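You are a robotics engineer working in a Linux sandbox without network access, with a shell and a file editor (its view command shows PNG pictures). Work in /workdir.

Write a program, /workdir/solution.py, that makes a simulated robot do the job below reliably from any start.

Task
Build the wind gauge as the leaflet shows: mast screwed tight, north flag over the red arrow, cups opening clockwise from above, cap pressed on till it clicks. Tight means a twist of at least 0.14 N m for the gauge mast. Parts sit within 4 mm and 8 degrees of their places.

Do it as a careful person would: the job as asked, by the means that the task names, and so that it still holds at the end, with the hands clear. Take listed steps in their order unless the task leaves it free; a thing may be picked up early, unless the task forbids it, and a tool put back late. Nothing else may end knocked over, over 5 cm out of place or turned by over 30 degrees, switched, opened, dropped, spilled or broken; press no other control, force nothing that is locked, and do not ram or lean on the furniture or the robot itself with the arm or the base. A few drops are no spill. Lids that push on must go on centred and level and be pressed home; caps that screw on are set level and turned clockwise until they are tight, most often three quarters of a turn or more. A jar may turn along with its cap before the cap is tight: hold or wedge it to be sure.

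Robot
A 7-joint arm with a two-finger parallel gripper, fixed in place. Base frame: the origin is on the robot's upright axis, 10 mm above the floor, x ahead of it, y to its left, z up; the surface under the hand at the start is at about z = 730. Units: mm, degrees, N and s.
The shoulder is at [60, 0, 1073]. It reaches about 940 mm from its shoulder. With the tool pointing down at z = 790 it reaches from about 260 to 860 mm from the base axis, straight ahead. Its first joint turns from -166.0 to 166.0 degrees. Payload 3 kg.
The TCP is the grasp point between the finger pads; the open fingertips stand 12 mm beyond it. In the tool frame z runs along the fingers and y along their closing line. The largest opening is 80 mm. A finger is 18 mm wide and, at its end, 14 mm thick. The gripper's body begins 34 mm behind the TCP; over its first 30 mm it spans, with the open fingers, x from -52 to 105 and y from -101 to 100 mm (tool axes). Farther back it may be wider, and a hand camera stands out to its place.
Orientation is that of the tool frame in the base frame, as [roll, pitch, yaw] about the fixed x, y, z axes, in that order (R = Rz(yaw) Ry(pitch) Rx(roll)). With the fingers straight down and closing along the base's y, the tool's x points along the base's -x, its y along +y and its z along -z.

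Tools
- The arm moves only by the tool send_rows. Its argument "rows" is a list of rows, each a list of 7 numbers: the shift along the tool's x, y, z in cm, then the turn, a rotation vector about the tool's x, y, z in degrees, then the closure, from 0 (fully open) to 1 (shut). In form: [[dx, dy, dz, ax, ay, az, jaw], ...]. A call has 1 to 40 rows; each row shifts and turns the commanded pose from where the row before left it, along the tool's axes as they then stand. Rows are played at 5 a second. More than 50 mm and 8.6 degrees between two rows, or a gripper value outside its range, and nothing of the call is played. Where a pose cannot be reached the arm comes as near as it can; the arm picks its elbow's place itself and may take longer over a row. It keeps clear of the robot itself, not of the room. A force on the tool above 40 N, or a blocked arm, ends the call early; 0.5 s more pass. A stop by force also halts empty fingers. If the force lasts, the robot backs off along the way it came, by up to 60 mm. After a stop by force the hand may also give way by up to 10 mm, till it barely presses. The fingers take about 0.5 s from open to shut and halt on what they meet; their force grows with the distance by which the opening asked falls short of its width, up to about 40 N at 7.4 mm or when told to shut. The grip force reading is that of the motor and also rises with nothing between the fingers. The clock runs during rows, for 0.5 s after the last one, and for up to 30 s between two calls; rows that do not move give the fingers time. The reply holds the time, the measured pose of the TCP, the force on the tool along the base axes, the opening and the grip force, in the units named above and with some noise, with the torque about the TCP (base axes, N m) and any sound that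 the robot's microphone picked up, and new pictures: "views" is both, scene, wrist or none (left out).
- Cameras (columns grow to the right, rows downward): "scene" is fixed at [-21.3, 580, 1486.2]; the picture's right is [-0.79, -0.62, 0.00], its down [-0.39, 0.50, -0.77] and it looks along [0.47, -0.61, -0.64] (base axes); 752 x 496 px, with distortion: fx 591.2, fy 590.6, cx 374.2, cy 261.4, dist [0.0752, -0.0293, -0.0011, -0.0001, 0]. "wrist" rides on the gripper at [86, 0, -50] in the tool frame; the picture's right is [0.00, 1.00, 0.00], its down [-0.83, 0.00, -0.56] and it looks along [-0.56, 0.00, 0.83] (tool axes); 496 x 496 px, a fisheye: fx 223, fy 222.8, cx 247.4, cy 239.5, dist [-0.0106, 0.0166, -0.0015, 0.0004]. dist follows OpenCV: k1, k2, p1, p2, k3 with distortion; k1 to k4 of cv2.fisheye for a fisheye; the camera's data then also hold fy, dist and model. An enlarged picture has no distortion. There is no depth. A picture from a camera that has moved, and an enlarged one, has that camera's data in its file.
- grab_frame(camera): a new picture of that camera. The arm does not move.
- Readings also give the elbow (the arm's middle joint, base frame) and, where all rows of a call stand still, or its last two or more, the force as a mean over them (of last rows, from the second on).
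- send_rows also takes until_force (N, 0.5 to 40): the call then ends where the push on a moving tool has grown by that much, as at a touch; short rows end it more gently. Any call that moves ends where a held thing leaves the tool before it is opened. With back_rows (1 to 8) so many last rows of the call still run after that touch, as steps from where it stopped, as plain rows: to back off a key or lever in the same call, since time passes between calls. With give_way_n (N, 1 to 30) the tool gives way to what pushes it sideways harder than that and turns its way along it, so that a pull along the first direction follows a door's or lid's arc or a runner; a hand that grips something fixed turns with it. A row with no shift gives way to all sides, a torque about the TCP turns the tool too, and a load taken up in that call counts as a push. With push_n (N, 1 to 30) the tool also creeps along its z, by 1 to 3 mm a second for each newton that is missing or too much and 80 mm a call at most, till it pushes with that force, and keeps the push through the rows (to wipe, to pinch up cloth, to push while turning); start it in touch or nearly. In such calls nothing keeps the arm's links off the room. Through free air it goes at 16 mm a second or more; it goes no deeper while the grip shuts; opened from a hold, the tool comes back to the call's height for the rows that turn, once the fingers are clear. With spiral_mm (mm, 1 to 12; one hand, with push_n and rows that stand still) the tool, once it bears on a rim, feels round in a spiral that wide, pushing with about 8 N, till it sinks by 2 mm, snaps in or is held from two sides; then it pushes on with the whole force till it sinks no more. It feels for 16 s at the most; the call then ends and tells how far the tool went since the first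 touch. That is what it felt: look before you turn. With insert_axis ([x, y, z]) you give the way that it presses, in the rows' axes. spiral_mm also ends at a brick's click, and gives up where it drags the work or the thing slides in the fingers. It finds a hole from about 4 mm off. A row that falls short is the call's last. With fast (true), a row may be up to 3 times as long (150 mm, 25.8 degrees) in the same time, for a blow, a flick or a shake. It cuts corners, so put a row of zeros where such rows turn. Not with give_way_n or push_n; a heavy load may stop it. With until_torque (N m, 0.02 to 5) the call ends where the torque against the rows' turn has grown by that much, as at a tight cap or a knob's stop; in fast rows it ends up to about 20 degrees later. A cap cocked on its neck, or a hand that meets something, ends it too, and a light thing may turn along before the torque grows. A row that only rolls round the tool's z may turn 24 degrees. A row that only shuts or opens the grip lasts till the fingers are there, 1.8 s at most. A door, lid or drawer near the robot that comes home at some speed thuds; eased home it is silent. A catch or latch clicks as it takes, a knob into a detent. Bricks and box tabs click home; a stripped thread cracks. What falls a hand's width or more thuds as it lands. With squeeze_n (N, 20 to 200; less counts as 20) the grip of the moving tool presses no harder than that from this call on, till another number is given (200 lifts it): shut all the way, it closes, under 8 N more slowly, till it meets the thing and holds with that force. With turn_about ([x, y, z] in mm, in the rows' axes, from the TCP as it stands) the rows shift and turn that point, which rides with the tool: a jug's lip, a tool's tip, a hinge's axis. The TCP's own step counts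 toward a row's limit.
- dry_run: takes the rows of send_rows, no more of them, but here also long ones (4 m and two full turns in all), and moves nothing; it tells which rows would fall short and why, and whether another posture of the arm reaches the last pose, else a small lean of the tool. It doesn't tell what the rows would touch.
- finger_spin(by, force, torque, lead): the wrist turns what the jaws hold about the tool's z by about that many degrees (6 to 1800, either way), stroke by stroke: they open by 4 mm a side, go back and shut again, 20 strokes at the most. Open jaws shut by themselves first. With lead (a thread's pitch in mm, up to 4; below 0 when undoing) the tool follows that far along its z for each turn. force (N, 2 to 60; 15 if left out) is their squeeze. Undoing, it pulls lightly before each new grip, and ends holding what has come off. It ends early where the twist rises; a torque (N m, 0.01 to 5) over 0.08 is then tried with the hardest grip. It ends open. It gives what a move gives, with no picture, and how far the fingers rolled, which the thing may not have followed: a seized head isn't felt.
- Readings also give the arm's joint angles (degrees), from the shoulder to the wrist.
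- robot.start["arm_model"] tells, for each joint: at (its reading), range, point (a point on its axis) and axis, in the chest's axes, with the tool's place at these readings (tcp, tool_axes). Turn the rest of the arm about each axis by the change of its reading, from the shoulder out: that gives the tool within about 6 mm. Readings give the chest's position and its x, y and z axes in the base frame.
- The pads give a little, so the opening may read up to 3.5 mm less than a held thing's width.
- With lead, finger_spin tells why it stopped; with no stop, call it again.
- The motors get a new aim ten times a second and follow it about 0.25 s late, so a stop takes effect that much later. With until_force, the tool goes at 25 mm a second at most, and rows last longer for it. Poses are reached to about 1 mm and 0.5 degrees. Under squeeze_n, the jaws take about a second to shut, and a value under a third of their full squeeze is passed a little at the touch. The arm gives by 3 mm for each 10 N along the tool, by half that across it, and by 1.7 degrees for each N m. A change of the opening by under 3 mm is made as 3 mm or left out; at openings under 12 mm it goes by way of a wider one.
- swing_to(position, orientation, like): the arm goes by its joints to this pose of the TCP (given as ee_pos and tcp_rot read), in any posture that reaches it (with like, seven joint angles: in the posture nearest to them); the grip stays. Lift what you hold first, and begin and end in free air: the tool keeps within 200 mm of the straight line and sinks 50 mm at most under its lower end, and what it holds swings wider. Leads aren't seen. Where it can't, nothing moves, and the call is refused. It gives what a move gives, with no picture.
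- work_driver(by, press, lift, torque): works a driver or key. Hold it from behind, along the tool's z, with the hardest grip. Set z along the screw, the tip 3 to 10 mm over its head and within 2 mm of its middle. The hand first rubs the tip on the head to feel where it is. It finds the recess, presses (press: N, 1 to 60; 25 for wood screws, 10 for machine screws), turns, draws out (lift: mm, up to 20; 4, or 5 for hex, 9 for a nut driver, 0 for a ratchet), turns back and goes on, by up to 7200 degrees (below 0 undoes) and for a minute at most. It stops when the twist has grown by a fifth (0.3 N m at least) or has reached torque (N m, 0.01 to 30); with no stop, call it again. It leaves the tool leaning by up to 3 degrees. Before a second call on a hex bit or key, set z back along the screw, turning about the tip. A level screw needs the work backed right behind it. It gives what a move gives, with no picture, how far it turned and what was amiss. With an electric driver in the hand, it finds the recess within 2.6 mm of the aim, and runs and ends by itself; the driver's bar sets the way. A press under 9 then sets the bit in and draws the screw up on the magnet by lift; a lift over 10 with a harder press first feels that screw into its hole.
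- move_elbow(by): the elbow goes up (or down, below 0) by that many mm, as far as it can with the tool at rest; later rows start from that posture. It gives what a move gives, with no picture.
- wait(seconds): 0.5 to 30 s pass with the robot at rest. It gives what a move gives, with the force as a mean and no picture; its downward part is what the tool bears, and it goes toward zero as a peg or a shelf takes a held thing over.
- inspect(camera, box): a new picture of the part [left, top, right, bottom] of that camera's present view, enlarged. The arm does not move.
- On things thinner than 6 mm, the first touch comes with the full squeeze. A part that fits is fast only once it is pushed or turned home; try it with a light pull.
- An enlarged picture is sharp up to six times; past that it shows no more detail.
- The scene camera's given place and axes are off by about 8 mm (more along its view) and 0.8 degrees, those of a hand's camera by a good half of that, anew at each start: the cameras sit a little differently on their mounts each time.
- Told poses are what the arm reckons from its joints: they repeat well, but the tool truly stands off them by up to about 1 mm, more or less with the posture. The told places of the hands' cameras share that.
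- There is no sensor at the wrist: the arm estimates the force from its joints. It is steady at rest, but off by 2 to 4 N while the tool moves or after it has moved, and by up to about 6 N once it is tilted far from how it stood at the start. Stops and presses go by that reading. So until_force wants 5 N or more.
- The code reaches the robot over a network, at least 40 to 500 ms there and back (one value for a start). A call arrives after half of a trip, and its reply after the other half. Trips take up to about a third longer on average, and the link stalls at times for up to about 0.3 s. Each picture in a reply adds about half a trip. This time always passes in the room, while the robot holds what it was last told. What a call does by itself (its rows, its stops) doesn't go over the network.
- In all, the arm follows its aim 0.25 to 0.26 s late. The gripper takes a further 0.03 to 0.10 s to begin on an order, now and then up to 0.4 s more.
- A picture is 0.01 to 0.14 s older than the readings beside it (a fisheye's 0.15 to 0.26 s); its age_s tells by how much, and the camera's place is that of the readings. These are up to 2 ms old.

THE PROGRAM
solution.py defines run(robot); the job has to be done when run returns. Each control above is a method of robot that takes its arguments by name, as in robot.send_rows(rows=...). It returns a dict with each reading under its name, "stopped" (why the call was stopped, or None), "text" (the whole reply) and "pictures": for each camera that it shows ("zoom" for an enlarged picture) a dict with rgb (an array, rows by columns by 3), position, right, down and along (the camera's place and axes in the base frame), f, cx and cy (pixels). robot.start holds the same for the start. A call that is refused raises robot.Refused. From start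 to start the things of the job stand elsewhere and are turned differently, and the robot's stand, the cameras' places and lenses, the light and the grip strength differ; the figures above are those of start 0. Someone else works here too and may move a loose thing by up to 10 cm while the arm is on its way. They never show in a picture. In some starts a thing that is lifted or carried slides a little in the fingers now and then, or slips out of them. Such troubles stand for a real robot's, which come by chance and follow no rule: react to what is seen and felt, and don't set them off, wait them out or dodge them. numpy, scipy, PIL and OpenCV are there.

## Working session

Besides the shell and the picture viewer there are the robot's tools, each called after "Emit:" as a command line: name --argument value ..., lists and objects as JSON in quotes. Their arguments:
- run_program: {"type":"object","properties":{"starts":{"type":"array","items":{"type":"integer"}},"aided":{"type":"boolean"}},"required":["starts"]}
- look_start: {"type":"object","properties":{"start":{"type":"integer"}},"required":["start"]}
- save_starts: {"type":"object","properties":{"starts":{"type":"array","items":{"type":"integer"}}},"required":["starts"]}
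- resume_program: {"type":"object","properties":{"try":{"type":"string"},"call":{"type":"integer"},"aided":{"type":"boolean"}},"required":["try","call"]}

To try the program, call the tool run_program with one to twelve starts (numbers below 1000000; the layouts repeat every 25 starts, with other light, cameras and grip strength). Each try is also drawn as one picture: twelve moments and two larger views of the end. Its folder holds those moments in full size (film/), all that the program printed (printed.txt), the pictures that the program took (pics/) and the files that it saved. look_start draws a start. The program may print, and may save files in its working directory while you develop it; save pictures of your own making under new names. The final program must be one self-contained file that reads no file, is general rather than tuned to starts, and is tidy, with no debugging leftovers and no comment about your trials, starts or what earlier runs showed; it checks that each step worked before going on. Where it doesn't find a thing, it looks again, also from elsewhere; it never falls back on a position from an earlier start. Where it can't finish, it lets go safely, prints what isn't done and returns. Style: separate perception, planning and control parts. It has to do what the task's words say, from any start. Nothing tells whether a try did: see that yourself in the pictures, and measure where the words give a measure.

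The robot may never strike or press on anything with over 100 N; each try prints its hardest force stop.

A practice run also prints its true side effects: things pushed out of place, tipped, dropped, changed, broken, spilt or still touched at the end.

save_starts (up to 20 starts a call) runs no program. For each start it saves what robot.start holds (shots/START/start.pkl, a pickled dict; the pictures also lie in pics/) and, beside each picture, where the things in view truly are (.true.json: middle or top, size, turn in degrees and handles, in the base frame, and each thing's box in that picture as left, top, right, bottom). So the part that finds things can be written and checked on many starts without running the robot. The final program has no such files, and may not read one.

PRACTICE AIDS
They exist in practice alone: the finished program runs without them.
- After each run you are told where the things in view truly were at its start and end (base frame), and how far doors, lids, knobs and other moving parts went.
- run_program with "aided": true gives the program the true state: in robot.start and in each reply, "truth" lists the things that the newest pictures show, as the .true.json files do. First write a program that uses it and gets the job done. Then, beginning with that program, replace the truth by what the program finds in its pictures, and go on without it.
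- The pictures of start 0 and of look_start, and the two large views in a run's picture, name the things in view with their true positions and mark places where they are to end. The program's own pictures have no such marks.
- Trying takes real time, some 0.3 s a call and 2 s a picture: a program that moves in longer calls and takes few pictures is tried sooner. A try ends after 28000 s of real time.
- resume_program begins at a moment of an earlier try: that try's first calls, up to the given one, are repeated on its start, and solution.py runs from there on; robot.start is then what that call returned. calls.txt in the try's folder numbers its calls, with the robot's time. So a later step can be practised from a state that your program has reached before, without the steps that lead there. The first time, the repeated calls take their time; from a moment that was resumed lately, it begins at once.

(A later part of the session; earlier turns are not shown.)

```bash
cd /workdir && cat src/30_views.py src/32_search.py
```

```text
# =============================================================================
# Perception: views and the fitting of shapes to their edges
# =============================================================================

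def camera_pose(picture):
    return pose(picture["position"], np.c_[picture["right"], picture["down"], picture["along"]])


def lens_pixels(lens, points):
    """Where points in the camera's frame fall in its whole, distorted picture."""
    x, y, z = np.atleast_2d(points).T
    k = np.r_[lens.get("dist", ()), np.zeros(5)]
    if lens.get("model") == "fisheye":
        r = np.maximum(np.hypot(x, y), 1e-9)
        a = np.arctan2(r, z)
        scale = a * (1 + k[0] * a ** 2 + k[1] * a ** 4 + k[2] * a ** 6 + k[3] * a ** 8) / r
    else:
        z = np.maximum(z, 1.0)
        r2 = np.minimum((x * x + y * y) / z ** 2, 1.0)
        scale = (1 + k[0] * r2 + k[1] * r2 ** 2 + k[4] * r2 ** 3) / z
    return np.c_[x * scale * lens["f"] + lens["cx"], y * scale * lens.get("fy", lens["f"]) + lens["cy"]]


class View:
    """An enlarged picture, which has no distortion, and the pose of its camera."""

    def __init__(self, picture, camera):
        self.rgb = picture["rgb"]
        self.f = picture["f"]
        self.centre = np.array([picture["cx"], picture["cy"]])
        self.size = np.array(self.rgb.shape[1::-1])
        self.told = camera_pose(picture)
        self.camera = camera
        self.blockers = []
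        self.tone = cv2.GaussianBlur(np.sqrt(self.rgb.astype(np.float32) + 12) * 16, (0, 0), 0.9)
        self._clues, self._erased = None, 0

    def paints(self):
        return paint_maps(self.rgb)

    def clues(self, point):
        """The coarse maps, at the scale that suits the first point asked about."""
        if self._clues is None:
            self._clues = Clues(self, point)
        for shape, T in self.blockers[self._erased:]:
            for solid in shape.solids if shape is not BASE.shape else ():
                self._clues.erase(self.project(apply(T, solid.corners)))
        self._erased = len(self.blockers)
        return self._clues

    def account_for(self, shape, T):
        """Notes a known thing: it hides what is behind it, and no other part is sought in it."""
        middle = apply(T, shape.middle)
        if self.contains(self.project(middle), -1.3 * shape.radius * self.pixels_per_mm(middle)):
            self.blockers.append((shape, T))

    @property
    def eye(self):
        return self.camera[:3, 3]

    def local(self, points):
        return (points - self.eye) @ self.camera[:3, :3]

    def project(self, points):
        local = self.local(np.asarray(points, float))
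        return local[..., :2] / np.maximum(local[..., 2:], 1.0) * self.f + self.centre

    def rays(self, pixels):
        flat = (np.asarray(pixels, float) - self.centre) / self.f
        return unit(np.concatenate([flat, np.ones_like(flat[..., :1])], axis=-1) @ self.camera[:3, :3].T)

    def on_level(self, pixels, z):
        rays = self.rays(pixels)
        return self.eye + rays * (z - self.eye[2]) / np.minimum(rays[..., 2:], -1e-3)

    def contains(self, pixels, border=2):
        return np.all((pixels >= border) & (pixels < self.size - 1 - border), axis=-1)

    def pixels_per_mm(self, point):
        return self.f / max(self.local(point)[2], 1.0)

    def hidden(self, points):
        hidden = np.zeros(len(points), bool)
        for shape, T in self.blockers:
            back = inverse(T)
            hidden |= shape.hides(apply(back, self.eye), apply(back, points))
        return hidden


def sample(image, pixels):
    """The image's values between its pixels, for an n x m x 2 array of places."""
    return cv2.remap(image, pixels.astype(np.float32), None, cv2.INTER_LINEAR, borderMode=cv2.BORDER_REPLICATE)


def visible_edges(shape, T, view):
    """The indices of the shape's edge samples that the view shows."""
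    eye = apply(inverse(T), view.eye)
    sight = eye - shape.edge
    left = np.einsum("nd,nd->n", sight, shape.edge_left) > 0
    right = np.einsum("nd,nd->n", sight, shape.edge_right) > 0
    index = np.flatnonzero((left ^ right) | (left & shape.edge_sharp))
    index = index[view.contains(view.project(apply(T, shape.edge[index])))]
    index = index[~shape.hides(eye, shape.edge[index])]
    return index[~view.hidden(apply(T, shape.edge[index]))]


def visible_skin(shape, T, view):
    """The indices of the shape's skin samples that the view shows."""
    eye = apply(inverse(T), view.eye)
    index = np.flatnonzero(np.einsum("nd,nd->n", unit(eye - shape.skin), shape.skin_normal) > 0.25)
    index = index[view.contains(view.project(apply(T, shape.skin[index])))]
    index = index[~shape.hides(eye, shape.skin[index])]
    return index[~view.hidden(apply(T, shape.skin[index]))]


def edge_pixels(shape, T, view, index):
    """The pixels of these edge samples and the unit normals of their edges in the picture."""
    points = apply(T, shape.edge[index])
    pixels = view.project(points)
    along = unit(view.project(points + 0.1 * shape.edge_along[index] @ T[:3, :3].T) - pixels)
    return pixels, along[:, ::-1] * (1, -1)


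@dataclass
class EdgeMatch:
    """Edge samples of a shape and the picture's edges found next to them."""
    view: View
    index: np.ndarray
    points: np.ndarray
    normals: np.ndarray
    targets: np.ndarray
    weights: np.ndarray
    scale: float

    def misses(self, T):
        """How far each sample lies from its edge, in pixels."""
        return np.sum(self.view.project(apply(T, self.points)) * self.normals, axis=1) - self.targets


def match_edges(shape, T, view, reach, index=None):
    """Looks up to reach mm to both sides of each visible edge for a step in colour."""
    index = visible_edges(shape, T, view) if index is None else index
    scale = view.pixels_per_mm(apply(T, shape.middle))
    if len(index) == 0:
        return EdgeMatch(view, index, np.zeros((0, 3)), np.zeros((0, 2)), np.zeros(0), np.zeros(0), scale)
    pixels, normals = edge_pixels(shape, T, view, index)
    span = int(np.clip(np.ceil(reach * scale), 2, 40))
    steps = np.arange(-span - 2, span + 3)
    line = pixels[:, None] + steps[:, None] * normals[:, None]
    side = 1.5 * (normals[:, ::-1] * (1, -1))[:, None]
    before, middle, after = (sample(view.tone, line + k * side) for k in (-1, 0, 1))
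    profile = (before + middle + after) / 3
    across = np.linalg.norm(profile[:, 2:] - profile[:, :-2], axis=2) / 2
    lengthwise = np.linalg.norm(after - before, axis=2)[:, 2:-2] / 3
    low, peak, high = across[:, :-2], across[:, 1:-1], across[:, 2:]
    strength = np.where((peak >= low) & (peak > high), np.maximum(peak - lengthwise - 1.0, 0), 0)
    merit = strength / (strength + 5.0) * np.exp(-0.7 * (steps[2:-2] / span) ** 2)
    row, best = np.arange(len(index)), merit.argmax(axis=1)
    low, peak, high, strength = (a[row, best] for a in (low, peak, high, strength))
    offsets = steps[2:-2][best] + np.clip(0.5 * (high - low) / np.maximum(2 * peak - low - high, 1e-6), -1, 1)
    targets = np.sum(pixels * normals, axis=1) + offsets
    return EdgeMatch(view, index, shape.edge[index], normals, targets, strength / (strength + 2.0), scale)


def edge_support(shape, T, views):
    """The share of the shape's visible edges that the views show at this pose."""
    shares = []
    for view in views:
        match = match_edges(shape, T, view, 0.7)
        if len(match.index) >= 12:
            width = max(1.0, 0.35 * match.scale)
            shares.append(np.mean(np.minimum(1.5 * match.weights, 1) * np.exp(-0.5 * (match.misses(T) / width) ** 2)))
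    return float(np.mean(shares)) if shares else 0.0


FREE = (30, 30, 30, 40, 40, 40)
LEVEL = (30, 30, 30, 0.01, 0.01, 40)


def fit_pose(shape, T, views, reaches=(3, 2, 1.2, 0.7), freedom=FREE, frame=None):
    """Moves the pose until the shape's edges lie on those of the views.

    freedom tells how far the pose may be off along and about the axes of frame,
    which by default are the base's axes through the shape's middle.
    """
    frame = pose(apply(T, shape.middle)) if frame is None else frame
    start = inverse(frame) @ T
    prior = np.diag(1 / np.square(freedom, dtype=float))
    change = np.zeros(6)
    for reach in reaches:
        matches = [m for m in (match_edges(shape, T, view, reach) for view in views) if len(m.index)]
        for narrowing in (0.7, 0.45, 0.3):
            normal, gradient = prior.copy(), prior @ change
            for match in matches:
                misses = match.misses(T)
                slopes = _slopes(match, T, frame, change[:3])
                width = max(0.7, narrowing * reach * match.scale)
                weights = 0.1 * match.weights / (1 + (misses / width) ** 2) ** 2
                normal += slopes.T @ (slopes * weights[:, None])
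                gradient += slopes.T @ (weights * misses)
            change -= np.linalg.solve(normal + np.eye(6) * 2e-3, gradient)
            T = frame @ from_vector(change) @ start
    return T


def _slopes(match, T, frame, pivot):
    """How each miss grows with shifts along and turns about the frame's axes."""
    view, points = match.view, apply(T, match.points)
    local = view.local(points)
    depth = local[:, 2:]
    slope = np.c_[match.normals, -np.sum(match.normals * local[:, :2] / depth, axis=1)] * view.f / depth
    slope = slope @ view.camera[:3, :3].T @ frame[:3, :3]
    return np.c_[slope, np.radians(np.cross(apply(inverse(frame), points) - pivot, slope))]


# =============================================================================
# Perception: the search for a part's pose
# =============================================================================

# The ranges of hue, saturation and brightness (against the picture's median) in which each paint shows.
ANY = (-1000, 1000)
PAINTS = {"red": ((-12, 14), (0.48, 1), ANY), "orange": ((18, 32), (0.5, 1), ANY),
          "yellow": ((40, 64), (0.48, 1), ANY), "brass": ((38, 70), (0.1, 1), (0.6, 9)),
          "green": ((85, 165), (0.24, 1), ANY), "blue": ((195, 240), (0.26, 1), ANY),
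          "purple": ((255, 325), (0.2, 1), ANY), "wood": ((21, 37), (0.48, 1), ANY),
          "white": (ANY, (0, 0.23), (0.75, 9)), "black": (ANY, (0, 0.5), (0, 0.62)),
          "slate": (ANY, (0, 0.2), (0.2, 1.3)), "steel": (ANY, (0, 0.24), ANY)}
GRID = 2.0
DIRECTIONS = 8


def paint_maps(rgb):
    """For each paint, how well each pixel agrees with it."""
    def within(values, limits, softness):
        return np.clip(1 + np.minimum(values - limits[0], limits[1] - values) / softness, 0, 1)

    hue, saturation, value = cv2.split(cv2.cvtColor(cv2.blur(rgb.astype(np.float32) / 255, (3, 3)), cv2.COLOR_RGB2HSV))
    value = value / max(np.median(value), 0.1)
    return np.array([within(wrap(hue - np.mean(h)) + np.mean(h), h, 5) * within(saturation, s, 0.1) * within(value, v, 0.2)
                     for h, s, v in PAINTS.values()], np.float32)


def edge_maps(tone):
    """For each direction of an edge's normal, how clearly each pixel shows such an edge."""
    gx, gy = (cv2.Sobel(tone, -1, *order, scale=1 / 8) for order in ((1, 0), (0, 1)))
    angles = np.arange(DIRECTIONS) * np.pi / DIRECTIONS
    across = np.array([np.linalg.norm(gx * float(np.cos(a)) + gy * float(np.sin(a)), axis=2) for a in angles])
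    strength = np.maximum(across - 1.7 * np.roll(across, DIRECTIONS // 2, axis=0) - 1.0, 0)
    return strength / (strength + 2.5)


def paint_numbers(shape):
    """The number of each skin sample's paint; -1 where it has none."""
    numbers = {paint: k for k, paint in enumerate(PAINTS)}
    return np.array([numbers.get(paint, -1) for paint in shape.skin_paint])


class Clues:
    """Coarse maps of a view's edges and paints, in which many poses are scored quickly."""
    BORDER, UNSEEN = 120, 50

    def __init__(self, view, point):
        self.step = max(1.0, GRID * view.pixels_per_mm(point))
        spread = cv2.getStructuringElement(cv2.MORPH_ELLIPSE, (int(1.3 * self.step) | 1,) * 2)
        layers = [cv2.GaussianBlur(cv2.dilate(m, spread), (0, 0), 0.4 * self.step) for m in edge_maps(view.tone)]
        layers = [cv2.resize(m, None, fx=1 / self.step, fy=1 / self.step, interpolation=cv2.INTER_AREA)
                  for m in [*layers, *view.paints]]
        self.maps = np.pad((np.array(layers) * 255).astype(np.uint8), ((0, 0), (self.BORDER,) * 2, (self.BORDER,) * 2),
                           constant_values=self.UNSEEN)

    def erase(self, outline):
        """Forgets what lies within these pixels' hull: it is accounted for."""
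        hull = cv2.convexHull(np.floor((outline + 0.5) / self.step).astype(np.int32) + self.BORDER)
        mask = cv2.fillConvexPoly(np.zeros(self.maps.shape[1:], np.uint8), hull, 1)
        self.maps[:, cv2.dilate(mask, None) > 0] = self.UNSEEN

    def scores(self, layers, pixels, steps):
        """The mean clue under these samples, for every shift of up to so many steps."""
        if len(layers) == 0:
            return np.full((2 * steps + 1,) * 2, 0.5)
        windows = np.lib.stride_tricks.sliding_window_view(self.maps, (2 * steps + 1,) * 2, axis=(1, 2))
        corners = np.floor((pixels + 0.5) / self.step).astype(int) + self.BORDER - steps
        x, y = np.clip(corners, 0, np.array(windows.shape[2:0:-1]) - 1).T
        return windows[layers, y, x].sum(axis=0, dtype=np.uint16) / (255.0 * len(layers))


def thinned(index, count):
    return index if len(index) <= count else index[np.linspace(0, len(index) - 1, count).astype(int)]


class Template:
    """A shape's samples, for coarse scoring."""

    def __init__(self, shape):
        self.shape = shape
        paints = paint_numbers(shape)
        self.painted = thinned(np.flatnonzero(paints >= 0), 200)
        self.paints = paints

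    def may_show(self, view, spot, reach):
        """Whether the view has edges and the shape's main paint near the spot."""
        clues = view.clues(spot)
        x, y = (view.project(spot + 10 * UP) / clues.step).astype(int) + clues.BORDER
        steps = int((reach + 10) / GRID)
        window = clues.maps[:, y - steps:y + steps + 1, x - steps:x + steps + 1]
        likely = window[:DIRECTIONS].max(axis=0) > 100
        if len(self.painted):
            likely &= window[DIRECTIONS + np.bincount(self.paints[self.painted]).argmax()] > 100
        return likely.sum() >= 6

    def best_shift(self, T, view, steps):
        """The best score among shifts of the pose across the view, and that shift in pixels."""
        shape = self.shape
        clues = view.clues(apply(T, shape.middle))
        sight = unit(apply(inverse(T), view.eye) - shape.middle)
        left, right = shape.edge_left @ sight > 0, shape.edge_right @ sight > 0
        pixels, normals = edge_pixels(shape, T, view, thinned(np.flatnonzero((left ^ right) | (left & shape.edge_sharp)), 110))
        layers = np.round(np.arctan2(normals[:, 1], normals[:, 0]) * DIRECTIONS / np.pi).astype(int) % DIRECTIONS
        skin = self.painted[shape.skin_normal[self.painted] @ sight > 0.3]
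        paint = clues.scores(DIRECTIONS + self.paints[skin], view.project(apply(T, shape.skin[skin])), steps)
        scores = clues.scores(layers, pixels, steps) * (0.15 + paint)
        y, x = np.unravel_index(scores.argmax(), scores.shape)
        return scores[y, x], (np.array([x, y]) - steps) * clues.step

    def slid(self, T, view, reach):
        """The pose shifted on its level, by about reach at most, to where it scores best; and that score."""
        middle = apply(T, self.shape.middle)
        score, offset = self.best_shift(T, view, int(np.ceil(reach / GRID)))
        return score, shift(*view.on_level(view.project(middle) + offset, middle[2]) - middle) @ T

    def at_best_height(self, T, view, views):
        """The pose shifted along the view's line of sight to where the other views agree best."""
        middle = apply(T, self.shape.middle)
        ray = (view.eye - middle) / (view.eye - middle)[2]
        others = [other for other in views if other is not view]
        poses = [shift(*ray * rise) @ T for rise in (0, 4, -4, -9, 8, 13, -14, 18)]
        return max(poses, key=lambda P: sum(self.best_shift(P, other, 0)[0] for other in others))


def paint_support(shape, T, views):
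    """The share of the shape's visible paint that the views show at this pose."""
    paints = paint_numbers(shape)
    values = []
    for view in views:
        index = visible_skin(shape, T, view)
        index = index[paints[index] >= 0]
        x, y = view.project(apply(T, shape.skin[index])).round().astype(int).T
        values.append(view.paints[paints[index], y, x])
    values = np.concatenate(values) if values else []
    return float(np.mean(values)) if len(values) else 0.7


def support(shape, T, views):
    """How well the views bear out the pose, from 0 to 1."""
    return edge_support(shape, T, views) * min(1.0, 0.2 + 1.25 * paint_support(shape, T, views))


def resting_turns(kind, unusual):
    """Orientations in which the part rests on a level top; unusual ones are those of a fallen or leaning part."""
    def all_round(rest, period, spacing):
        count = int(np.radians(period) * kind.shape.radius / spacing) + 1
        return [turn("z", yaw) @ rest for yaw in np.linspace(0, period, count, endpoint=False)]

    turns = []
    for rest in kind.falls if unusual else kind.rests:
        turns += all_round(rest, kind.period if abs(rest[2, 2]) > 0.99 else 360, 4.5)
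    if unusual and kind.period:
        for rest, lean in itertools.product(kind.rests, (22, 45) if kind.shape.radius < 60 else (9,)):
            for way in np.arange(0, kind.period if rest[2, 2] > 0.99 else 360, 45):
                turns += all_round(turn("x", lean) @ turn("z", way) @ rest, 360, 6.5)
    return turns


def set_down(shape, turned, spot):
    """The pose with this orientation whose middle is over the spot and whose lowest point is on its level."""
    middle = apply(turned, shape.middle)
    return shift(spot[0] - middle[0], spot[1] - middle[1], spot[2] - (shape.corners @ turned[2, :3]).min()) @ turned


def showing(views, point, border=2):
    """The views that show the point, those that show it best first."""
    def merit(view):
        return view.pixels_per_mm(point) * (1.2 - np.abs(view.project(point) / view.size * 2 - 1).max())

    return sorted((view for view in views if view.contains(view.project(point), border)), key=merit, reverse=True)


def distinct(scored, shape, count, at_one_place):
    """The best of (score, pose, ...) entries, leaving out those that are much like better ones."""
    kept, middles = [], []
    for entry in sorted(scored, key=lambda e: -e[0]):
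        T = entry[1] @ shift(*shape.middle)
        gaps = np.reshape([gap(T, other) for other in middles], (-1, 2))
        if not np.any(np.all(gaps < (7, 25), axis=1)) and np.sum(gaps[:, 0] < 35) < at_one_place:
            kept.append(entry)
            middles.append(T)
            if len(kept) == count:
                break
    return kept


def refine(shape, T, views, reaches=(3.5, 2.5, 1.5, 1.0, 0.7)):
    """The fitted pose near T and its support."""
    views = showing(views, apply(T, shape.middle))[:3]
    T = fit_pose(shape, T, views, reaches, (20, 20, 5, 6, 6, 30))
    return support(shape, T, views), T


def ring_evidence(T, views):
    """How clearly the views show the ring in a cup's bottom where this pose puts it."""
    radii, angles = np.meshgrid(np.arange(17.0, 23.5, 0.3), np.radians(np.arange(0, 360, 6)))
    ring = np.stack([radii * np.cos(angles), np.full_like(radii, 10.6), CUP_CENTRE + radii * np.sin(angles)], axis=-1)
    offsets = [(x, 0, z) for x, z in itertools.product(np.linspace(-1.2, 1.2, 5), repeat=2)]

    def roundness(view, offset):
        slopes = np.diff(sample(view.tone, view.project(apply(T, ring + offset))).mean(axis=2), axis=1)
        return np.linalg.norm(np.mean(slopes / (np.linalg.norm(slopes, axis=1, keepdims=True) + 4), axis=0))

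    facing = [view for view in views if abs(unit(view.eye - T[:3, 3]) @ T[:3, 1]) > 0.55]
    return sum(max(roundness(view, offset) for offset in offsets) for view in facing) / max(len(facing), 1)


def right_side_up(fit, views):
    """A cup's outline is nearly the same either way round; the ring in its bottom tells which way it faces."""
    views = showing(views, apply(fit[1], CUP.shape.middle))[:3]
    other = refine(CUP.shape, fit[1] @ shift(y=-2) @ turn("z", 180), views)
    return max(fit, other, key=lambda entry: entry[0] + ring_evidence(entry[1], views)) if views else fit


def search(kind, views, spots, reach, unusual=False):
    """The likeliest (support, pose) entries for a part whose middle is within reach of a point over one of the spots."""
    template = Template(kind.shape)
    turns = resting_turns(kind, unusual)
    guesses = []
    for spot in spots:
        for view in showing(views, spot, -30)[:1]:
            if template.may_show(view, spot, reach):
                guesses += [(*template.slid(set_down(kind.shape, turned, spot), view, reach), view) for turned in turns]
    fits = []
    for _, T, view in distinct(guesses, kind.shape, 8, 6 if len(spots) == 1 else 3):
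        T = template.at_best_height(T, view, showing(views, apply(T, kind.shape.middle)))
        fit = refine(kind.shape, T, views)
        fits.append(right_side_up(fit, views) if kind is CUP and fit[0] > 0.3 else fit)
    return sorted(fits, key=lambda fit: -fit[0])


def red_spots(view, level):
    """Where on this level the view shows patches of red."""
    _, _, stats, centres = cv2.connectedComponentsWithStats((view.paints[list(PAINTS).index("red")] > 0.6).astype(np.uint8))
    largest = 1 + np.argsort(-stats[1:, cv2.CC_STAT_AREA])[:15]
    return view.on_level(centres[largest], level)
```

```bash
cd /workdir && cat src/34_calibrate.py src/36_locate.py src/40_arm.py src/42_world.py
```

```text
def calibrate(views, base):
    """From views of the base: the error of the wrist camera's told mount, and the base's pose.

    The views' cameras are set right on the way.
    """
    def unpack(x):
        return from_vector(x[:6]), base @ from_vector(np.r_[x[6:9], 0, 0, x[9]])

    def misses(x):
        error, T = unpack(x)
        for view in views:
            view.camera = view.told @ error
        return np.concatenate([m.misses(T) * np.sqrt(m.weights) for m in matches] + [x[:3] / 5, x[3:6] / 0.5])

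    alone = [fit_pose(BASE.shape, base, [view], (10, 7, 4, 2, 1), (8, 8, 8, 0.5, 0.5, 2)) for view in views]
    matches = [match_edges(BASE.shape, T, view, 1.0) for T, view in zip(alone, views)
               if edge_support(BASE.shape, T, [view]) > 0.35]
    x = np.zeros(10)
    for reach in (2.0, 1.2, 1.0, 1.0):
        x = least_squares(misses, x, loss="soft_l1", f_scale=0.7).x
        misses(x)
        matches = [match_edges(BASE.shape, unpack(x)[1], view, reach) for view in views]
    return unpack(x)


LIKELY, SURE = 0.3, 0.5


def levelled(kind, fit, views):
    """The fit with the part set flat, where it is nearly so and the views bear that out as well."""
    score, T = fit
    middle = apply(T, kind.shape.middle)
    if not kind.period and abs(T[2, 2]) < 0.7:
        T = T @ turn("z", heading(T[2, :2]) - 90)
    ups = [T[:3, :3] @ (rest @ twin)[2, :3] for rest in kind.rests + kind.falls for twin in kind.twins(360)]
    up = max(ups, key=lambda v: v[2])
    tilt = angle_between(up, UP)
    stands_on_tenon = kind.shape.low[2] < 0 and T[2, 2] > 0.7
    if np.radians(tilt) * kind.shape.radius < 5 and not stands_on_tenon:
        flat = from_vector(np.r_[middle, unit(np.cross(up, UP)) * tilt]) @ shift(*-middle) @ T
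        views = showing(views, middle)[:3]
        flat = fit_pose(kind.shape, flat, views, (2, 1.2, 0.7), LEVEL)
        flat_score = support(kind.shape, flat, views)
        if flat_score > score - 0.03:
            return flat_score, flat
    return score, T


def homes(kind, base):
    """The poses in which the tray's fittings hold a part of this kind."""
    if kind is MAST:
        return [base @ MAST_RING]
    if kind in (TAIL, POINTER):
        return [base @ holder @ shift(z=ARM_HEIGHT) @ turn("z", yaw) for holder in HOLDERS for yaw in (0, 180)]
    return []


def locate(kind, views, guesses, spots, reach, plausible):
    """The best (support, pose) for a part: at one of the guessed poses, or else near one of the spots."""
    fits = [(0.0, None)]

    def best_with(more):
        fits.extend(fit for fit in more if plausible(fit[1]))
        return max(fits, key=lambda fit: fit[0])

    tried = [refine(kind.shape, T, views) for T in guesses]
    best = best_with(right_side_up(fit, views) if kind is CUP else fit for fit in tried)
    if best[0] < SURE + 0.05:
        best = best_with(search(kind, views, spots, reach))
    if best[0] < SURE + 0.05:
        best = best_with(search(kind, views, spots, reach, unusual=True))
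    return best if best[1] is None else levelled(kind, best, views)


def locate_leaflet(view, base):
    """The pose of the leaflet, which stands behind the tray, or None."""
    template = Template(LEAFLET.shape)
    guesses = [template.slid(base @ shift(0, y, TABLE_LEVEL) @ turn("z", yaw), view, 70)
               for y in range(150, 300, 15) for yaw in range(-30, 31)]
    poses = [fit_pose(LEAFLET.shape, T, [view], (12, 8, 4, 2), (30, 30, 0.01, 0.01, 0.01, 10))
             for _, T in distinct(guesses, LEAFLET.shape, 8, 8)]
    T = max(poses, key=lambda P: edge_support(LEAFLET.shape, P, [view]))
    return T if edge_support(LEAFLET.shape, T, [view]) > 0.4 else None


def locate_held(kind, held, tool, view):
    """The best (support, pose in the tool frame) for a held part, which may have slid or swung between the pads."""
    def fitted(T, slack):
        T = fit_pose(kind.shape, tool @ T, [view], (1.5 * slack, slack, 0.7, 0.5),
                     (slack, 0.3, slack, 1, 5 * slack, 1), tool)
        return support(kind.shape, T, [view]), inverse(tool) @ T

    best = fitted(held, 1.0)
    if best[0] < SURE:
        down = -tool[:3, :3].T @ way_out(tool)
        others = [fitted(shift(*down * slide) @ turn("y", swing) @ held, 2.5)
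                  for slide in (0, 4, 8, 13) for swing in (0, -8, 8, -18, 18, -30, 30)]
        other = max(others, key=lambda fit: fit[0])
        best = other if other[0] > best[0] + 0.04 else best
    return best


# =============================================================================
# Planning: the arm's kinematics
# =============================================================================

JOINT_MARGIN = 4.0
STRAIGHTEST_ELBOW = 34.0
JOINT_EASE = np.array([1, 1, 0.4, 1, 1, 1, 1.5])
JOINT_EFFORT = np.array([1, 1, 1, 1, 0.5, 0.5, 0.3])


class Kinematics:
    """Forward and inverse kinematics of the arm, for many postures at once."""

    def __init__(self, start):
        model = start["arm_model"]
        chest = pose(start["chest position"], np.array(start["chest axes"]).T)
        self.rest = np.array(model["at"], float)
        self.low, self.high = np.array(model["range"], float).T
        self.points = apply(chest, model["point"])
        self.axes = unit(model["axis"]) @ chest[:3, :3].T
        self.tool = chest @ pose(model["tcp"], np.array(model["tool_axes"]).T)
        self.shoulder = self.points[0]
        self._wrist = apply(inverse(self.tool), self.points[6])
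        self._length = np.linalg.norm(np.diff(self.points[[0, 3, 5, 6]], axis=0), axis=1).sum()
        self._cross = np.array([np.cross(np.eye(3), axis) for axis in self.axes])

    def chain(self, joints):
        """For n postures: each joint's point and axis, and the tool's pose."""
        angles = np.radians(np.atleast_2d(joints) - self.rest)[..., None, None]
        turns = np.eye(3) + np.sin(angles) * self._cross + (1 - np.cos(angles)) * (self._cross @ self._cross)
        count = len(turns)
        R, point = np.broadcast_to(np.eye(3), (count, 3, 3)), np.tile(self.shoulder, (count, 1))
        points, axes = np.empty((count, 7, 3)), np.empty((count, 7, 3))
        links = np.diff(np.r_[self.points, self.tool[None, :3, 3]], axis=0)
        for j in range(7):
            points[:, j], axes[:, j] = point, R @ self.axes[j]
            R = R @ turns[:, j]
            point = point + R @ links[j]
        tools = np.tile(np.eye(4), (count, 1, 1))
        tools[:, :3, :3], tools[:, :3, 3] = R @ self.tool[:3, :3], point
        return points, axes, tools

    def tool_at(self, joints):
        return self.chain(joints)[2][0]

    def may_reach(self, tool):
        """A quick test that rules out poses far beyond the arm's length."""
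        return np.linalg.norm(apply(tool, self._wrist) - self.shoulder) < self._length

    def solve(self, targets, seeds, rounds=40):
        """Postures near the seeds that reach the targets, and which of them do."""
        joints = np.array(np.atleast_2d(seeds), float)
        targets = np.broadcast_to(targets, (len(joints), 4, 4))
        low, high = self.low + JOINT_MARGIN, self.high - JOINT_MARGIN
        low[3] = STRAIGHTEST_ELBOW
        reached = np.zeros(len(joints), bool)
        for _ in range(rounds):
            busy = np.flatnonzero(~reached)
            if len(busy) == 0:
                break
            q, goal = joints[busy], targets[busy]
            points, axes, tools = self.chain(q)
            twist = Rotation.from_matrix(goal[:, :3, :3] @ tools[:, :3, :3].transpose(0, 2, 1)).as_rotvec()
            error = np.c_[(goal[:, :3, 3] - tools[:, :3, 3]) / 300, twist]
            size = np.linalg.norm(error, axis=1)
            reached[busy] = size < 1e-3
            J = np.concatenate([np.cross(axes, tools[:, None, :3, 3] - points) / 300, axes], axis=2)
            push = (J @ error[..., None])[..., 0]
            ease = JOINT_EASE * ~(((q <= low) & (push < 0)) | ((q >= high) & (push > 0)))
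            eased = J * ease[..., None]
            damping = (2e-5 + 0.02 * size ** 2)[:, None, None] * np.eye(6)
            step = np.degrees(eased @ np.linalg.solve(J.transpose(0, 2, 1) @ eased + damping, error[..., None]))[..., 0]
            step *= np.minimum(1, 25 / np.maximum(np.abs(step).max(axis=1, keepdims=True), 1e-9))
            joints[busy] = np.clip(q + step, low, high)
        return joints, reached

    def seeds(self, target):
        """Elbow-up postures that face the target, to start the search from."""
        bearing = heading(target[:3, 3] - 200 * target[:3, 2] - self.shoulder)
        seeds = np.array([[bearing - 0.7 * swivel, 25, swivel, 100, 0, 55, 0] for swivel in (0, -35, 35)], float)
        for seed, tool in zip(seeds, self.chain(seeds)[2]):
            swing = np.cross(tool[:3, 2], target[:3, 2])
            aligned = from_vector(np.r_[0, 0, 0, unit(swing) * angle_between(tool[:3, 2], target[:3, 2])]) @ tool
            roll = heading(aligned[:3, :3].T @ target[:3, 0])
            centre = (self.low[6] + self.high[6]) / 2
            seed[6] = centre + wrap(roll - centre)
        return seeds

    def strain(self, joints):
        """How awkward postures are: near a limit, stretched out, or with the elbow swung aside."""
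        joints = np.atleast_2d(joints)
        room = np.minimum(joints - self.low, self.high - joints)
        room[:, 3] = np.minimum(room[:, 3], joints[:, 3] - STRAIGHTEST_ELBOW + 3)
        return np.sum(np.maximum(1 - room / 25, 0) ** 2, axis=1) * 3 + (joints[:, 2] / 70) ** 2 + (joints[:, 4] / 150) ** 2

    def postures(self, targets):
        """For each target the postures that reach it, the easiest first."""
        if len(targets) == 0:
            return []
        seeds = np.array([self.seeds(target) for target in targets])
        count = seeds.shape[1]
        joints, reached = self.solve(np.repeat(np.array(targets), count, axis=0), seeds.reshape(-1, 7))
        found = [q[ok] for q, ok in zip(joints.reshape(-1, count, 7), reached.reshape(-1, count))]
        return [q[np.argsort(self.strain(q))] if len(q) else q for q in found]


# =============================================================================
# Planning: what is where, and how near the hand comes to it
# =============================================================================

def tapered(*levels):
    """A solid from rectangles (z, xs, ys)."""
    return Solid([(x, y, z) for z, xs, ys in levels for x in xs for y in ys])


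@functools.lru_cache(maxsize=None)
def hand_shape(opening):
    """The hand in the tool frame. All but the fingers are a few mm too large, to keep them farther from things."""
    h = opening / 2
    finger = [tapered((12, span(13), (h, h + 12)), (9.5, span(18), (h, h + 14)), (-6, span(18), (h, h + 15))),
              tapered((-6, span(18), (h + 3, h + 15)), (-23, span(21), (h + 10, h + 27)), (-36, span(21), (h + 10, h + 27)))]
    body = tapered((-33, span(35), span(204)), (-41, span(45), span(210)), (-100, span(68), span(210)), (-128, span(68), span(210)))
    camera = box((64, 109), span(50), (-93, -30))
    bracket = tapered((-87, (25, 30), span(40)), (-100, (25, 85), span(40)), (-66, (80, 85), span(40)))
    connector = box((-55, -20), span(38), (-88, -41))
    wrist = lathe([(50, -108), (54, -250)], sides=12)
    pilot = box((-70, 70), (20, 92), (-155, -109))
    return Shape(finger + [piece.moved(turn("z", 180)) for piece in finger] + [body, camera, bracket, connector, wrist, pilot])


@functools.lru_cache(maxsize=None)
def hand_outline(opening):
    """What the wrist camera sees of the hand: the fingers and the body."""
    return Shape(hand_shape(opening).solids[:5])


@dataclass(eq=False)
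class Part:
    """One of the kit's parts. Its pose is None while it is held or lost; seat is where it sits on its carrier."""
    kind: Kind
    pose: np.ndarray = None
    mounted: bool = False
    carrier: "Part" = None
    seat: np.ndarray = None

    @property
    def middle(self):
        return apply(self.pose, self.kind.shape.middle)


class World:
    """What is known of the bench."""

    def __init__(self, base):
        self.base = base
        self.parts = [Part(kind) for kind in KINDS]
        self.leaflet = None

    def part(self, kind):
        return next(part for part in self.parts if part.kind is kind)

    def move(self, part, T):
        """Notes a part's pose, and with it those of the parts that it carries."""
        part.pose = T
        for other in self.parts:
            if other.carrier is part:
                other.pose = T @ other.seat

    @contextlib.contextmanager
    def lifted(self, part):
        """For the time of a plan, the world as it will be once the part is in the hand."""
        T, part.pose = part.pose, None
        try:
            yield
        finally:
            part.pose = T

    def bodies(self, without=()):
        """The shape and pose of everything on the tray."""
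        bodies = [(BASE.shape, self.base)] + [(shape, self.base @ T) for shape, T in FITTINGS]
        return bodies + [(p.kind.shape, p.pose) for p in self.parts if p.pose is not None and p not in without]

    def obstacles(self, without=(), cluttered=False):
        leaflet = self.base @ LEAFLET_NEAREST if self.leaflet is None else self.leaflet
        blocks = [block.moved(self.base) for block in GROUND + KEEP_OUT + [CLUTTER] * cluttered]
        clouds = [apply(T, shape.cloud) for shape, T in self.bodies(without)]
        return Obstacles(Shape(blocks + [LEAFLET_BULK.solids[0].moved(leaflet)]), clouds + [apply(leaflet, LEAFLET_BULK.edge)])


class Obstacles:
    """Large convex blocks, and clouds of points for the small things."""

    def __init__(self, blocks, clouds):
        self.blocks, self.clouds = blocks, clouds
        self.lows = np.array([cloud.min(axis=0) for cloud in clouds])
        self.highs = np.array([cloud.max(axis=0) for cloud in clouds])

    def points_within(self, low, high):
        near = np.flatnonzero(np.all((self.lows < high) & (self.highs > low), axis=1))
        return np.concatenate([self.clouds[k] for k in near]) if len(near) else np.zeros((0, 3))

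    def clearance(self, shape, T, enough):
        """How far the shape at this pose stays from everything, up to enough."""
        corners = apply(T, shape.corners)
        least = min(enough, self.blocks.distance(corners).min())
        points = self.points_within(corners.min(axis=0) - enough, corners.max(axis=0) + enough)
        local = T[:3, :3].T @ (points - T[:3, 3]).T
        near = np.all((local > shape.low[:, None] - enough) & (local < shape.high[:, None] + enough), axis=0)
        return min(least, shape.distance(local[:, near].T).min()) if near.any() else least

    def ball_clearance(self, centres, radius, enough):
        least = min(enough, self.blocks.distance(centres).min() - radius)
        points = self.points_within(centres.min(axis=0) - radius - enough, centres.max(axis=0) + radius + enough)
        return min(least, cdist(centres, points[::3]).min() - radius) if len(points) else least
```

```bash
cd /workdir && cat src/44_planner.py src/50_control.py
```

```text
# =============================================================================
# Planning: ways for the hand
# =============================================================================

MARGIN = 0.8
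FREE_AIR = 20.0
PAD_MIDDLE = 3.0


@dataclass
class Load:
    """The jaws' opening, and the shape that they hold with its pose in the tool frame."""
    opening: float
    shape: Shape = None
    held: np.ndarray = None

    def clearance(self, obstacles, tool, enough):
        least = obstacles.clearance(hand_shape(round(self.opening)), tool, enough)
        return least if self.shape is None else obstacles.clearance(self.shape, tool @ self.held, least)


@dataclass
class Approach:
    """Tool poses joined by straight lines, from free air to the work, and the posture at the first."""
    poses: list
    posture: np.ndarray


def way_out(tool):
    """The most upward direction along the pads' faces."""
    closing = tool[:3, 1]
    return unit(UP - closing[2] * closing)


class Router:
    """Finds ways from free air to the work, and swings through free air."""

    def __init__(self, kinematics, world):
        self.kinematics, self.world = kinematics, world

    def arm_clearance(self, obstacles, points):
        """The clearance of the forearm and the wrist, from the points of the arm's joints."""
        balls = np.array([(points[3] + points[5]) / 2, (points[3] + 3 * points[5]) / 4, points[5], points[6]])
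        return obstacles.ball_clearance(balls, 75, FREE_AIR)

    def room(self, obstacles, postures, load):
        """The clearance of the arm, the hand and its load in each posture, up to FREE_AIR."""
        points, _, tools = self.kinematics.chain(postures)
        return (min(load.clearance(obstacles, tool, FREE_AIR), self.arm_clearance(obstacles, joints))
                for joints, tool in zip(points, tools))

    def follow(self, posture, poses):
        """The posture after a straight move through these poses, or None where the arm can't follow."""
        for T in poses:
            (after,), (reached,) = self.kinematics.solve(T, posture)
            if not reached or np.abs(after - posture).max() > 30:
                return None
            posture = after
        return posture

    def gate(self, tool, posture, load):
        """The nearest pose in free air that a straight move reaches, with its posture; or None."""
        near, wide = self.world.obstacles(), self.world.obstacles(cluttered=True)
        inward = unit((self.kinematics.shoulder - tool[:3, 3]) * (1, 1, 0))
        outward = unit((tool[:3, 3] - self.world.base[:3, 3]) * (1, 1, 0))
        least = load.clearance(near, tool, 4.0) - 0.6
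        ways = [(way, posture) for way in unit([UP, UP - tool[:3, 2], -tool[:3, 2], 2 * UP + inward, UP + outward])]
        for length in np.arange(0, 330, 8.0):
            open_ways = []
            for way, posture in ways:
                T = shift(*way * length) @ tool
                posture = self.follow(posture, [T]) if load.clearance(near, T, 4.0) >= least else None
                if posture is not None:
                    if next(self.room(wide, posture, load)) >= FREE_AIR:
                        return T, posture
                    open_ways.append((way, posture))
            ways = open_ways
        return None

    def approach(self, tool, posture, lift, load):
        """The way to a tool pose that ends with a move against the vector lift, or None."""
        hover = shift(*lift) @ tool
        posture = self.follow(posture, [shift(*lift / 2) @ tool, hover])
        gate = None if posture is None else self.gate(hover, posture, load)
        return gate and Approach([gate[0], hover, tool], gate[1])

    def raised(self, posture):
        """Postures with the tool higher up and nearer to the robot."""
        tool = self.kinematics.tool_at(posture)
        inward = (self.kinematics.shoulder - tool[:3, 3]) * (1, 1, 0)
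        pull = unit(inward) * np.clip(np.linalg.norm(inward) - 480, -60, 150)
        targets = [shift(*UP * rise + share * pull) @ tool for rise in (50, 120, 200, 280) for share in (0, 1)]
        postures, reached = self.kinematics.solve(np.array(targets), [posture] * len(targets))
        return list(postures[reached])

    def swings(self, start, end, load):
        """Lists of postures through which the arm can swing from start to end, the shortest first."""
        obstacles = self.world.obstacles(cluttered=True)
        least = min(14.0, *(room - 1 for room in self.room(obstacles, [start, end], load)))
        nodes = [start, end] + self.raised(start) + self.raised(end) + self.raised((start + end) / 2)

        @functools.lru_cache(maxsize=None)
        def is_clear(a, b):
            distance, angle = gap(self.kinematics.tool_at(nodes[a]), self.kinematics.tool_at(nodes[b]))
            count = int(max(distance / 15 + angle / 6, np.abs(nodes[a] - nodes[b]).max() / 4)) + 3
            return all(room >= least for room in self.room(obstacles, np.linspace(nodes[a], nodes[b], count), load))

        def length(path):
            return sum(25 + np.linalg.norm((nodes[a] - nodes[b]) * JOINT_EFFORT) for a, b in zip(path, path[1:]))

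        paths = [(0, *stops, 1) for count in range(3) for stops in itertools.permutations(range(2, len(nodes)), count)]
        for path in sorted(paths, key=length):
            if all(is_clear(a, b) for a, b in zip(path, path[1:])):
                yield [nodes[k] for k in path[1:]]

    def viewpoints(self, point, distance, sights, mount, start, load):
        """Postures in free air from which the wrist camera sees the point, the best first.

        sights holds (direction of sight, cost) pairs; mount is the camera's pose in the tool frame.
        """
        obstacles = self.world.obstacles(cluttered=True)
        tools, costs = [], []
        for sight, cost in sights:
            for bearing in heading(point - self.kinematics.shoulder) + np.arange(0, 360, 90):
                across = unit(np.cross(sight, turn("z", bearing)[:3, 0]))
                camera = pose(point - distance * sight, np.c_[np.cross(across, sight), across, sight])
                tools.append(camera @ turn("y", 20) @ shift(*-mount[:3, 3]))
                costs.append(cost)
        options = [(cost + self.kinematics.strain(found[0])[0] + np.linalg.norm((found[0] - start) * JOINT_EFFORT) / 100, found[0])
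                   for cost, found in zip(costs, self.kinematics.postures(tools)) if len(found)]
        for _, posture in sorted(options, key=lambda option: option[0]):
            if next(self.room(obstacles, posture, load)) >= FREE_AIR:
                yield posture


# =============================================================================
# Planning: grips, and transfers of a part from where it lies to where it belongs
# =============================================================================

@dataclass
class Grip:
    """How the hand takes a part: the tool's pose in the part's frame, and the opening on the way there."""
    hold: Hold
    tool: np.ndarray
    opening: float
    cost: float


@dataclass
class Goal:
    """A pose for a part, reached straight down from lift mm above."""
    pose: np.ndarray
    lift: float
    cost: float = 0.0


@dataclass
class Transfer:
    grip: Grip
    goal: Goal
    cost: float
    way_in: Approach = None


def release_opening(hold):
    return max(hold.width + 8, 13.0)


class Planner:
    """Chooses grips that suit both ends of a transfer."""

    def __init__(self, router):
        self.router, self.kinematics, self.world = router, router.kinematics, router.world

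    def grips(self, kind, T, obstacles):
        """The grips on a part at this pose that leave the hand clear of the obstacles."""
        own = apply(T, kind.shape.cloud)
        grips = []
        for hold, flip in itertools.product(kind.holds, (1, -1)):
            frame = T @ hold.frame
            closing, out = flip * frame[:3, 1], way_out(frame)
            if abs(closing[2]) > 0.8:
                continue
            upright = np.c_[np.cross(closing, -out), closing, -out]
            for lean, (x, z, cost) in itertools.product(range(-60, 61, 5), hold.anchors):
                tool = pose(apply(frame, (x, 0, z)), upright) @ turn("y", lean) @ shift(z=-PAD_MIDDLE)
                if not self.kinematics.may_reach(tool):
                    continue
                for spare, penalty in ((12, 0), (6, 0.7)):
                    opening = max(hold.width + spare, 13.0)
                    clear = self._backed_off(tool, out, opening, obstacles)
                    weakness = None if clear is None else self._weakness(hold, frame, clear, own)
                    if weakness is not None:
                        grips.append(Grip(hold, inverse(T) @ clear, opening, cost + penalty + weakness + abs(lean) / 50))
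                        break
        return grips

    @staticmethod
    def _backed_off(tool, out, opening, obstacles):
        """The tool's pose drawn back just far enough to clear the obstacles, or None."""
        back = 0.0
        for _ in range(5):
            T = shift(*out * back) @ tool
            lack = MARGIN - obstacles.clearance(hand_shape(round(opening)), T, MARGIN)
            if lack < 0.05:
                return T
            back += lack / out[2]
            if back > 16:
                break
        return None

    @staticmethod
    def _weakness(hold, frame, tool, own):
        """The cost of a small touch between the pads and the part; None where the hand can't hold it so."""
        back = inverse(tool)
        x, _, z = apply(back @ frame, np.insert(hold.patch, 1, 0, axis=1)).T
        touching = (np.abs(x) < 9) & (z > -5.3) & (z < 12) & (np.abs(x) + z < 19.5)
        size = np.hypot(np.ptp(x[touching]), np.ptp(z[touching])) if touching.any() else 0
        if size < 2.5 or hand_shape(round(hold.width) + 3).distance(apply(back, own)).min() < 0.3:
            return None
        return 12 / size

    def _ease(self, tools, openings, obstacles, lifts):
        """For each tool pose its posture and how hard it is to work there, or None."""
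        results = [None] * len(tools)
        tight = {}
        for k, (tool, opening, moves) in enumerate(zip(tools, openings, lifts)):
            if tool[2, 2] < -0.1 and self.kinematics.may_reach(tool):
                hand = hand_shape(round(opening))
                if obstacles.clearance(hand, tool, MARGIN) > MARGIN - 0.2:
                    steps = [shift(*move * share) @ tool for move in moves
                             for share in np.linspace(0, 1, int(np.linalg.norm(move) / 8) + 2)[1:]]
                    least = min(obstacles.clearance(hand, T, 4.0) for T in steps)
                    if least > MARGIN - 0.2:
                        tight[k] = (4 - least) / 4
        for k, found in zip(tight, self.kinematics.postures([tools[k] for k in tight])):
            if len(found):
                results[k] = found[0], tight[k] + self.kinematics.strain(found[0])[0]
        return results

    def picks(self, part, without=()):
        """The grips with which the arm can take the part, the best first."""
        obstacles = self.world.obstacles(without=(part, *without))
        grips = self.grips(part.kind, part.pose, obstacles)
        return self._reachable(grips, part.pose, obstacles)

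    def _reachable(self, grips, T, obstacles):
        tools = [T @ grip.tool for grip in grips]
        eases = self._ease(tools, [grip.opening for grip in grips], obstacles, [[30 * way_out(tool)] for tool in tools])
        return sorted((replace(grip, cost=grip.cost + ease[1]) for grip, ease in zip(grips, eases) if ease),
                      key=lambda grip: grip.cost)

    def placements(self, part, grips, goals, enough=12):
        """Transfers that bring the part to a goal with one of the grips, the best first."""
        obstacles = self.world.obstacles(without=(part,))
        pairs = sorted((Transfer(grip, goal, grip.cost + goal.cost) for grip in grips for goal in goals), key=lambda t: t.cost)
        found = []
        for first in range(0, len(pairs), 200):
            batch = pairs[first:first + 200]
            if len(found) >= enough and found[enough - 1].cost < batch[0].cost + 0.5:
                break
            tools = [t.goal.pose @ t.grip.tool for t in batch]
            eases = self._ease(tools, [release_opening(t.grip.hold) for t in batch], obstacles,
                               [[t.goal.lift * UP, 25 * way_out(tool)] for t, tool in zip(batch, tools)])
            found += [replace(t, cost=t.cost + ease[1]) for t, ease in zip(batch, eases) if ease]
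            found.sort(key=lambda t: t.cost)
        return found

    def way_to_pick(self, part, grip):
        tool = part.pose @ grip.tool
        return self._way(tool, 30 * way_out(tool), Load(grip.opening))

    def way_to_place(self, part, transfer):
        load = Load(transfer.grip.hold.width, part.kind.shape, inverse(transfer.grip.tool))
        with self.world.lifted(part):
            return self._way(transfer.goal.pose @ transfer.grip.tool, transfer.goal.lift * UP, load)

    def _way(self, tool, lift, load):
        ways = (self.router.approach(tool, posture, lift, load) for posture in self.kinematics.postures([tool])[0])
        return next(filter(None, ways), None)

    def _first_passable(self, part, transfers):
        for transfer in transfers[:25]:
            transfer.way_in = self.way_to_pick(part, transfer.grip)
            if transfer.way_in and self.way_to_place(part, transfer):
                return transfer
        return None

    def direct(self, part, grips, goals):
        """The best transfer of the part to one of the goals, or None."""
        return self._first_passable(part, self.placements(part, grips, goals))

    def free_spots(self, part, count=7):
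        """Clear places on the tray for the part, the handiest first."""
        spots = apply(self.world.base, [(x, y, 0) for x in range(-400, 401, 20) for y in range(-170, 81, 20)])
        points = np.concatenate(self.world.obstacles(without=(part,)).clouds)
        room = cKDTree(points[:, :2]).query(spots[:, :2])[0] - part.kind.shape.radius
        tall = cKDTree(points[points[:, 2] > self.world.base[2, 3] + 35, :2]).query(spots[:, :2])[0]
        reach = np.linalg.norm((spots - self.kinematics.shoulder)[:, :2], axis=1)
        merit = np.minimum(room, 40) / 20 + np.minimum(tall, 150) / 50 - np.abs(reach - 500) / 120
        chosen = []
        for k in np.argsort(-merit):
            if room[k] > 8 and len(chosen) < count and all(np.linalg.norm(spots[k] - other) > 70 for other in chosen):
                chosen.append(spots[k])
        return chosen

    def parking_poses(self, part):
        """For each way in which the part rests, its poses at free places and in various directions."""
        spots = self.free_spots(part)
        rests = [rest for rest in part.kind.rests if part.kind.shape.low[2] >= 0 or rest[2, 2] < 0.5] or part.kind.falls
        return [[set_down(part.kind.shape, turn("z", yaw) @ rest, spot) for spot in spots for yaw in range(0, 360, 30)]
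                for rest in rests]

    @staticmethod
    def parking_goals(poses, costs):
        """A part that lay askew may have to be let go a little above the tray."""
        return [Goal(shift(z=drop) @ T, 20, cost + drop / 3) for T, cost in zip(poses, costs) for drop in (0.6, 2, 4, 7, 11)]

    def staged(self, part, grips, goals):
        """The best transfer to a free place from which another grip brings the part to a goal, or None."""
        obstacles = self.world.obstacles(without=(part,))
        ground = Obstacles(obstacles.blocks, obstacles.clouds[-1:])
        poses, costs = [], []
        for family in filter(None, self.parking_poses(part)):
            finals = {}
            for transfer in self.placements(part, self.grips(part.kind, family[0], ground), goals, enough=30):
                finals.setdefault(id(transfer.grip), replace(transfer.grip, cost=transfer.cost))
            for T in family:
                reachable = self._reachable(list(finals.values())[:12], T, obstacles)
                if reachable:
                    poses.append(T)
                    costs.append(reachable[0].cost + 1.5 / len(reachable))
        return self.direct(part, thinned(np.array(grips), 40), self.parking_goals(poses, costs))

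    def aside(self, part, grips):
        """The best transfer to any free place, or None."""
        poses = [T for family in self.parking_poses(part) for T in family
                 if np.linalg.norm(apply(T, part.kind.shape.middle) - part.middle) > 60]
        return self.direct(part, thinned(np.array(grips), 40), self.parking_goals(poses, np.zeros(len(poses))))


# =============================================================================
# Control: the arm and the cameras
# =============================================================================

class Setback(Exception):
    """A step has not gone as planned."""


class NoWay(Setback):
    """The arm can't get to a pose."""


class Arm:
    """The robot's moves, in poses of the base frame, and its newest readings."""
    ROW_TIME, MOST_ROWS = 0.2, 40

    def __init__(self, robot):
        self.robot = robot
        self._read(robot.start)
        self.closure = self._closure(self.opening)

    def _read(self, reply):
        self.tool = pose(reply["ee_pos"], Rotation.from_euler("xyz", reply["tcp_rot"], degrees=True).as_matrix())
        self.joints = np.array(reply["joint angles"], float)
        self.force = np.array(reply["force"], float)
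        self.torque = np.array(reply["torque"], float)
        self.opening = reply["opening"]
        self.stopped = reply.get("stopped")
        self.text = reply.get("text", "")

    @staticmethod
    def _closure(opening):
        return float(np.clip(1 - opening / 80, 0, 1))

    def play(self, rows, **options):
        """Plays rows of shifts in mm and turns; tells whether they were stopped."""
        rows = [[*(float(v) / 10 for v in row[:3]), *map(float, row[3:]), self.closure] for row in rows]
        for first in range(0, len(rows), self.MOST_ROWS):
            self._read(self.robot.send_rows(rows=rows[first:first + self.MOST_ROWS], **options))
            if self.stopped:
                break
        return bool(self.stopped)

    def glide(self, *targets, speed, **options):
        """Moves the tool along straight lines; tells whether it was stopped."""
        rows, here = [], self.tool
        for target in targets:
            change = to_vector(inverse(here) @ target)
            count = int(max(np.linalg.norm(change[:3]) / (speed * self.ROW_TIME), np.linalg.norm(change[3:]) / 4)) + 1
            steps = [from_vector(change * k / count) for k in range(count + 1)]
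            rows += [to_vector(inverse(a) @ b) for a, b in zip(steps, steps[1:])]
            here = target
        return self.play(rows, **options)

    def feel(self, *targets, speed=25, force=9):
        """Moves slowly until the tool meets something; tells whether it did."""
        return self.glide(*targets, speed=speed, until_force=force)

    def swing(self, tool, posture):
        angles = Rotation.from_matrix(tool[:3, :3]).as_euler("xyz", degrees=True)
        self._read(self.robot.swing_to(position=tool[:3, 3].tolist(), orientation=angles.tolist(), like=posture.tolist()))

    def set_opening(self, opening, squeeze=200.0):
        self.closure = self._closure(opening)
        self.play([np.zeros(6)], squeeze_n=squeeze)

    def settle(self):
        self._read(self.robot.wait(seconds=0.5))

    def spin(self, **options):
        self._read(self.robot.finger_spin(**options))
        self.closure = self._closure(self.opening)


class Cameras:
    """Takes enlarged pictures."""

    def __init__(self, robot, arm):
        self.robot, self.arm = robot, arm
        self.lenses = robot.start["pictures"]
        self.told_mount = inverse(arm.tool) @ camera_pose(self.lenses["wrist"])
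        self.error = np.eye(4)

    @property
    def mount(self):
        return self.told_mount @ self.error

    def scene(self):
        height, width = self.lenses["scene"]["rgb"].shape[:2]
        picture = self.robot.inspect(camera="scene", box=[0, 0, width, height])["pictures"]["zoom"]
        return View(picture, camera_pose(picture))

    def wrist(self, point, radius):
        """A view of the ball about the point."""
        lens = self.lenses["wrist"]
        centre = apply(inverse(self.arm.tool @ self.mount), point)
        right = unit(np.cross((0, 1, 0), centre))
        down = np.cross(unit(centre), right)
        pixels = lens_pixels(lens, centre + radius * np.array([right, -right, down, -down]))
        size = np.array(lens["rgb"].shape[1::-1])
        window = np.r_[np.clip(pixels.min(axis=0), 0, size - 40), np.clip(pixels.max(axis=0), 40, size)]
        picture = self.robot.inspect(camera="wrist", box=window.round().astype(int).tolist())["pictures"]["zoom"]
        return View(picture, camera_pose(picture) @ self.error)


class Mover:
    """Carries out the router's ways, and keeps track of what the hand holds."""

    def __init__(self, arm, router):
        self.arm, self.router = arm, router
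        self.part = self.held = None

    @property
    def load(self):
        return Load(self.arm.opening, self.part and self.part.kind.shape, self.held)

    def withdraw(self):
        """Brings the hand into free air."""
        gate = self.router.gate(self.arm.tool, self.arm.joints, self.load)
        for _ in range(8):
            if gate is not None:
                break
            self.arm.feel(shift(*20 * way_out(self.arm.tool)) @ self.arm.tool)
            gate = self.router.gate(self.arm.tool, self.arm.joints, self.load)
        else:
            raise Setback("there is no clear way out for the hand")
        if gap(gate[0], self.arm.tool)[0] > 10 and self.arm.glide(gate[0], speed=60):
            raise Setback("the hand met something on its way out")

    def travel(self, posture):
        """Swings through free air to the posture."""
        self.withdraw()
        refused = 0
        while refused < 5:
            path = next(itertools.islice(self.router.swings(self.arm.joints, posture, self.load), refused, None), None)
            if path is None:
                break
            try:
                for stop in path:
                    self.arm.swing(self.router.kinematics.tool_at(stop), stop)
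                    if self.arm.stopped:
                        raise Setback("a swing was stopped")
                return
            except self.arm.robot.Refused:
                refused += 1
        raise NoWay("the arm has no way to a pose")

    def hover(self, approach):
        """Goes along the approach up to its last leg."""
        self.travel(approach.posture)
        if self.arm.feel(approach.poses[1]):
            raise Setback("the hand met something on its way in")
```

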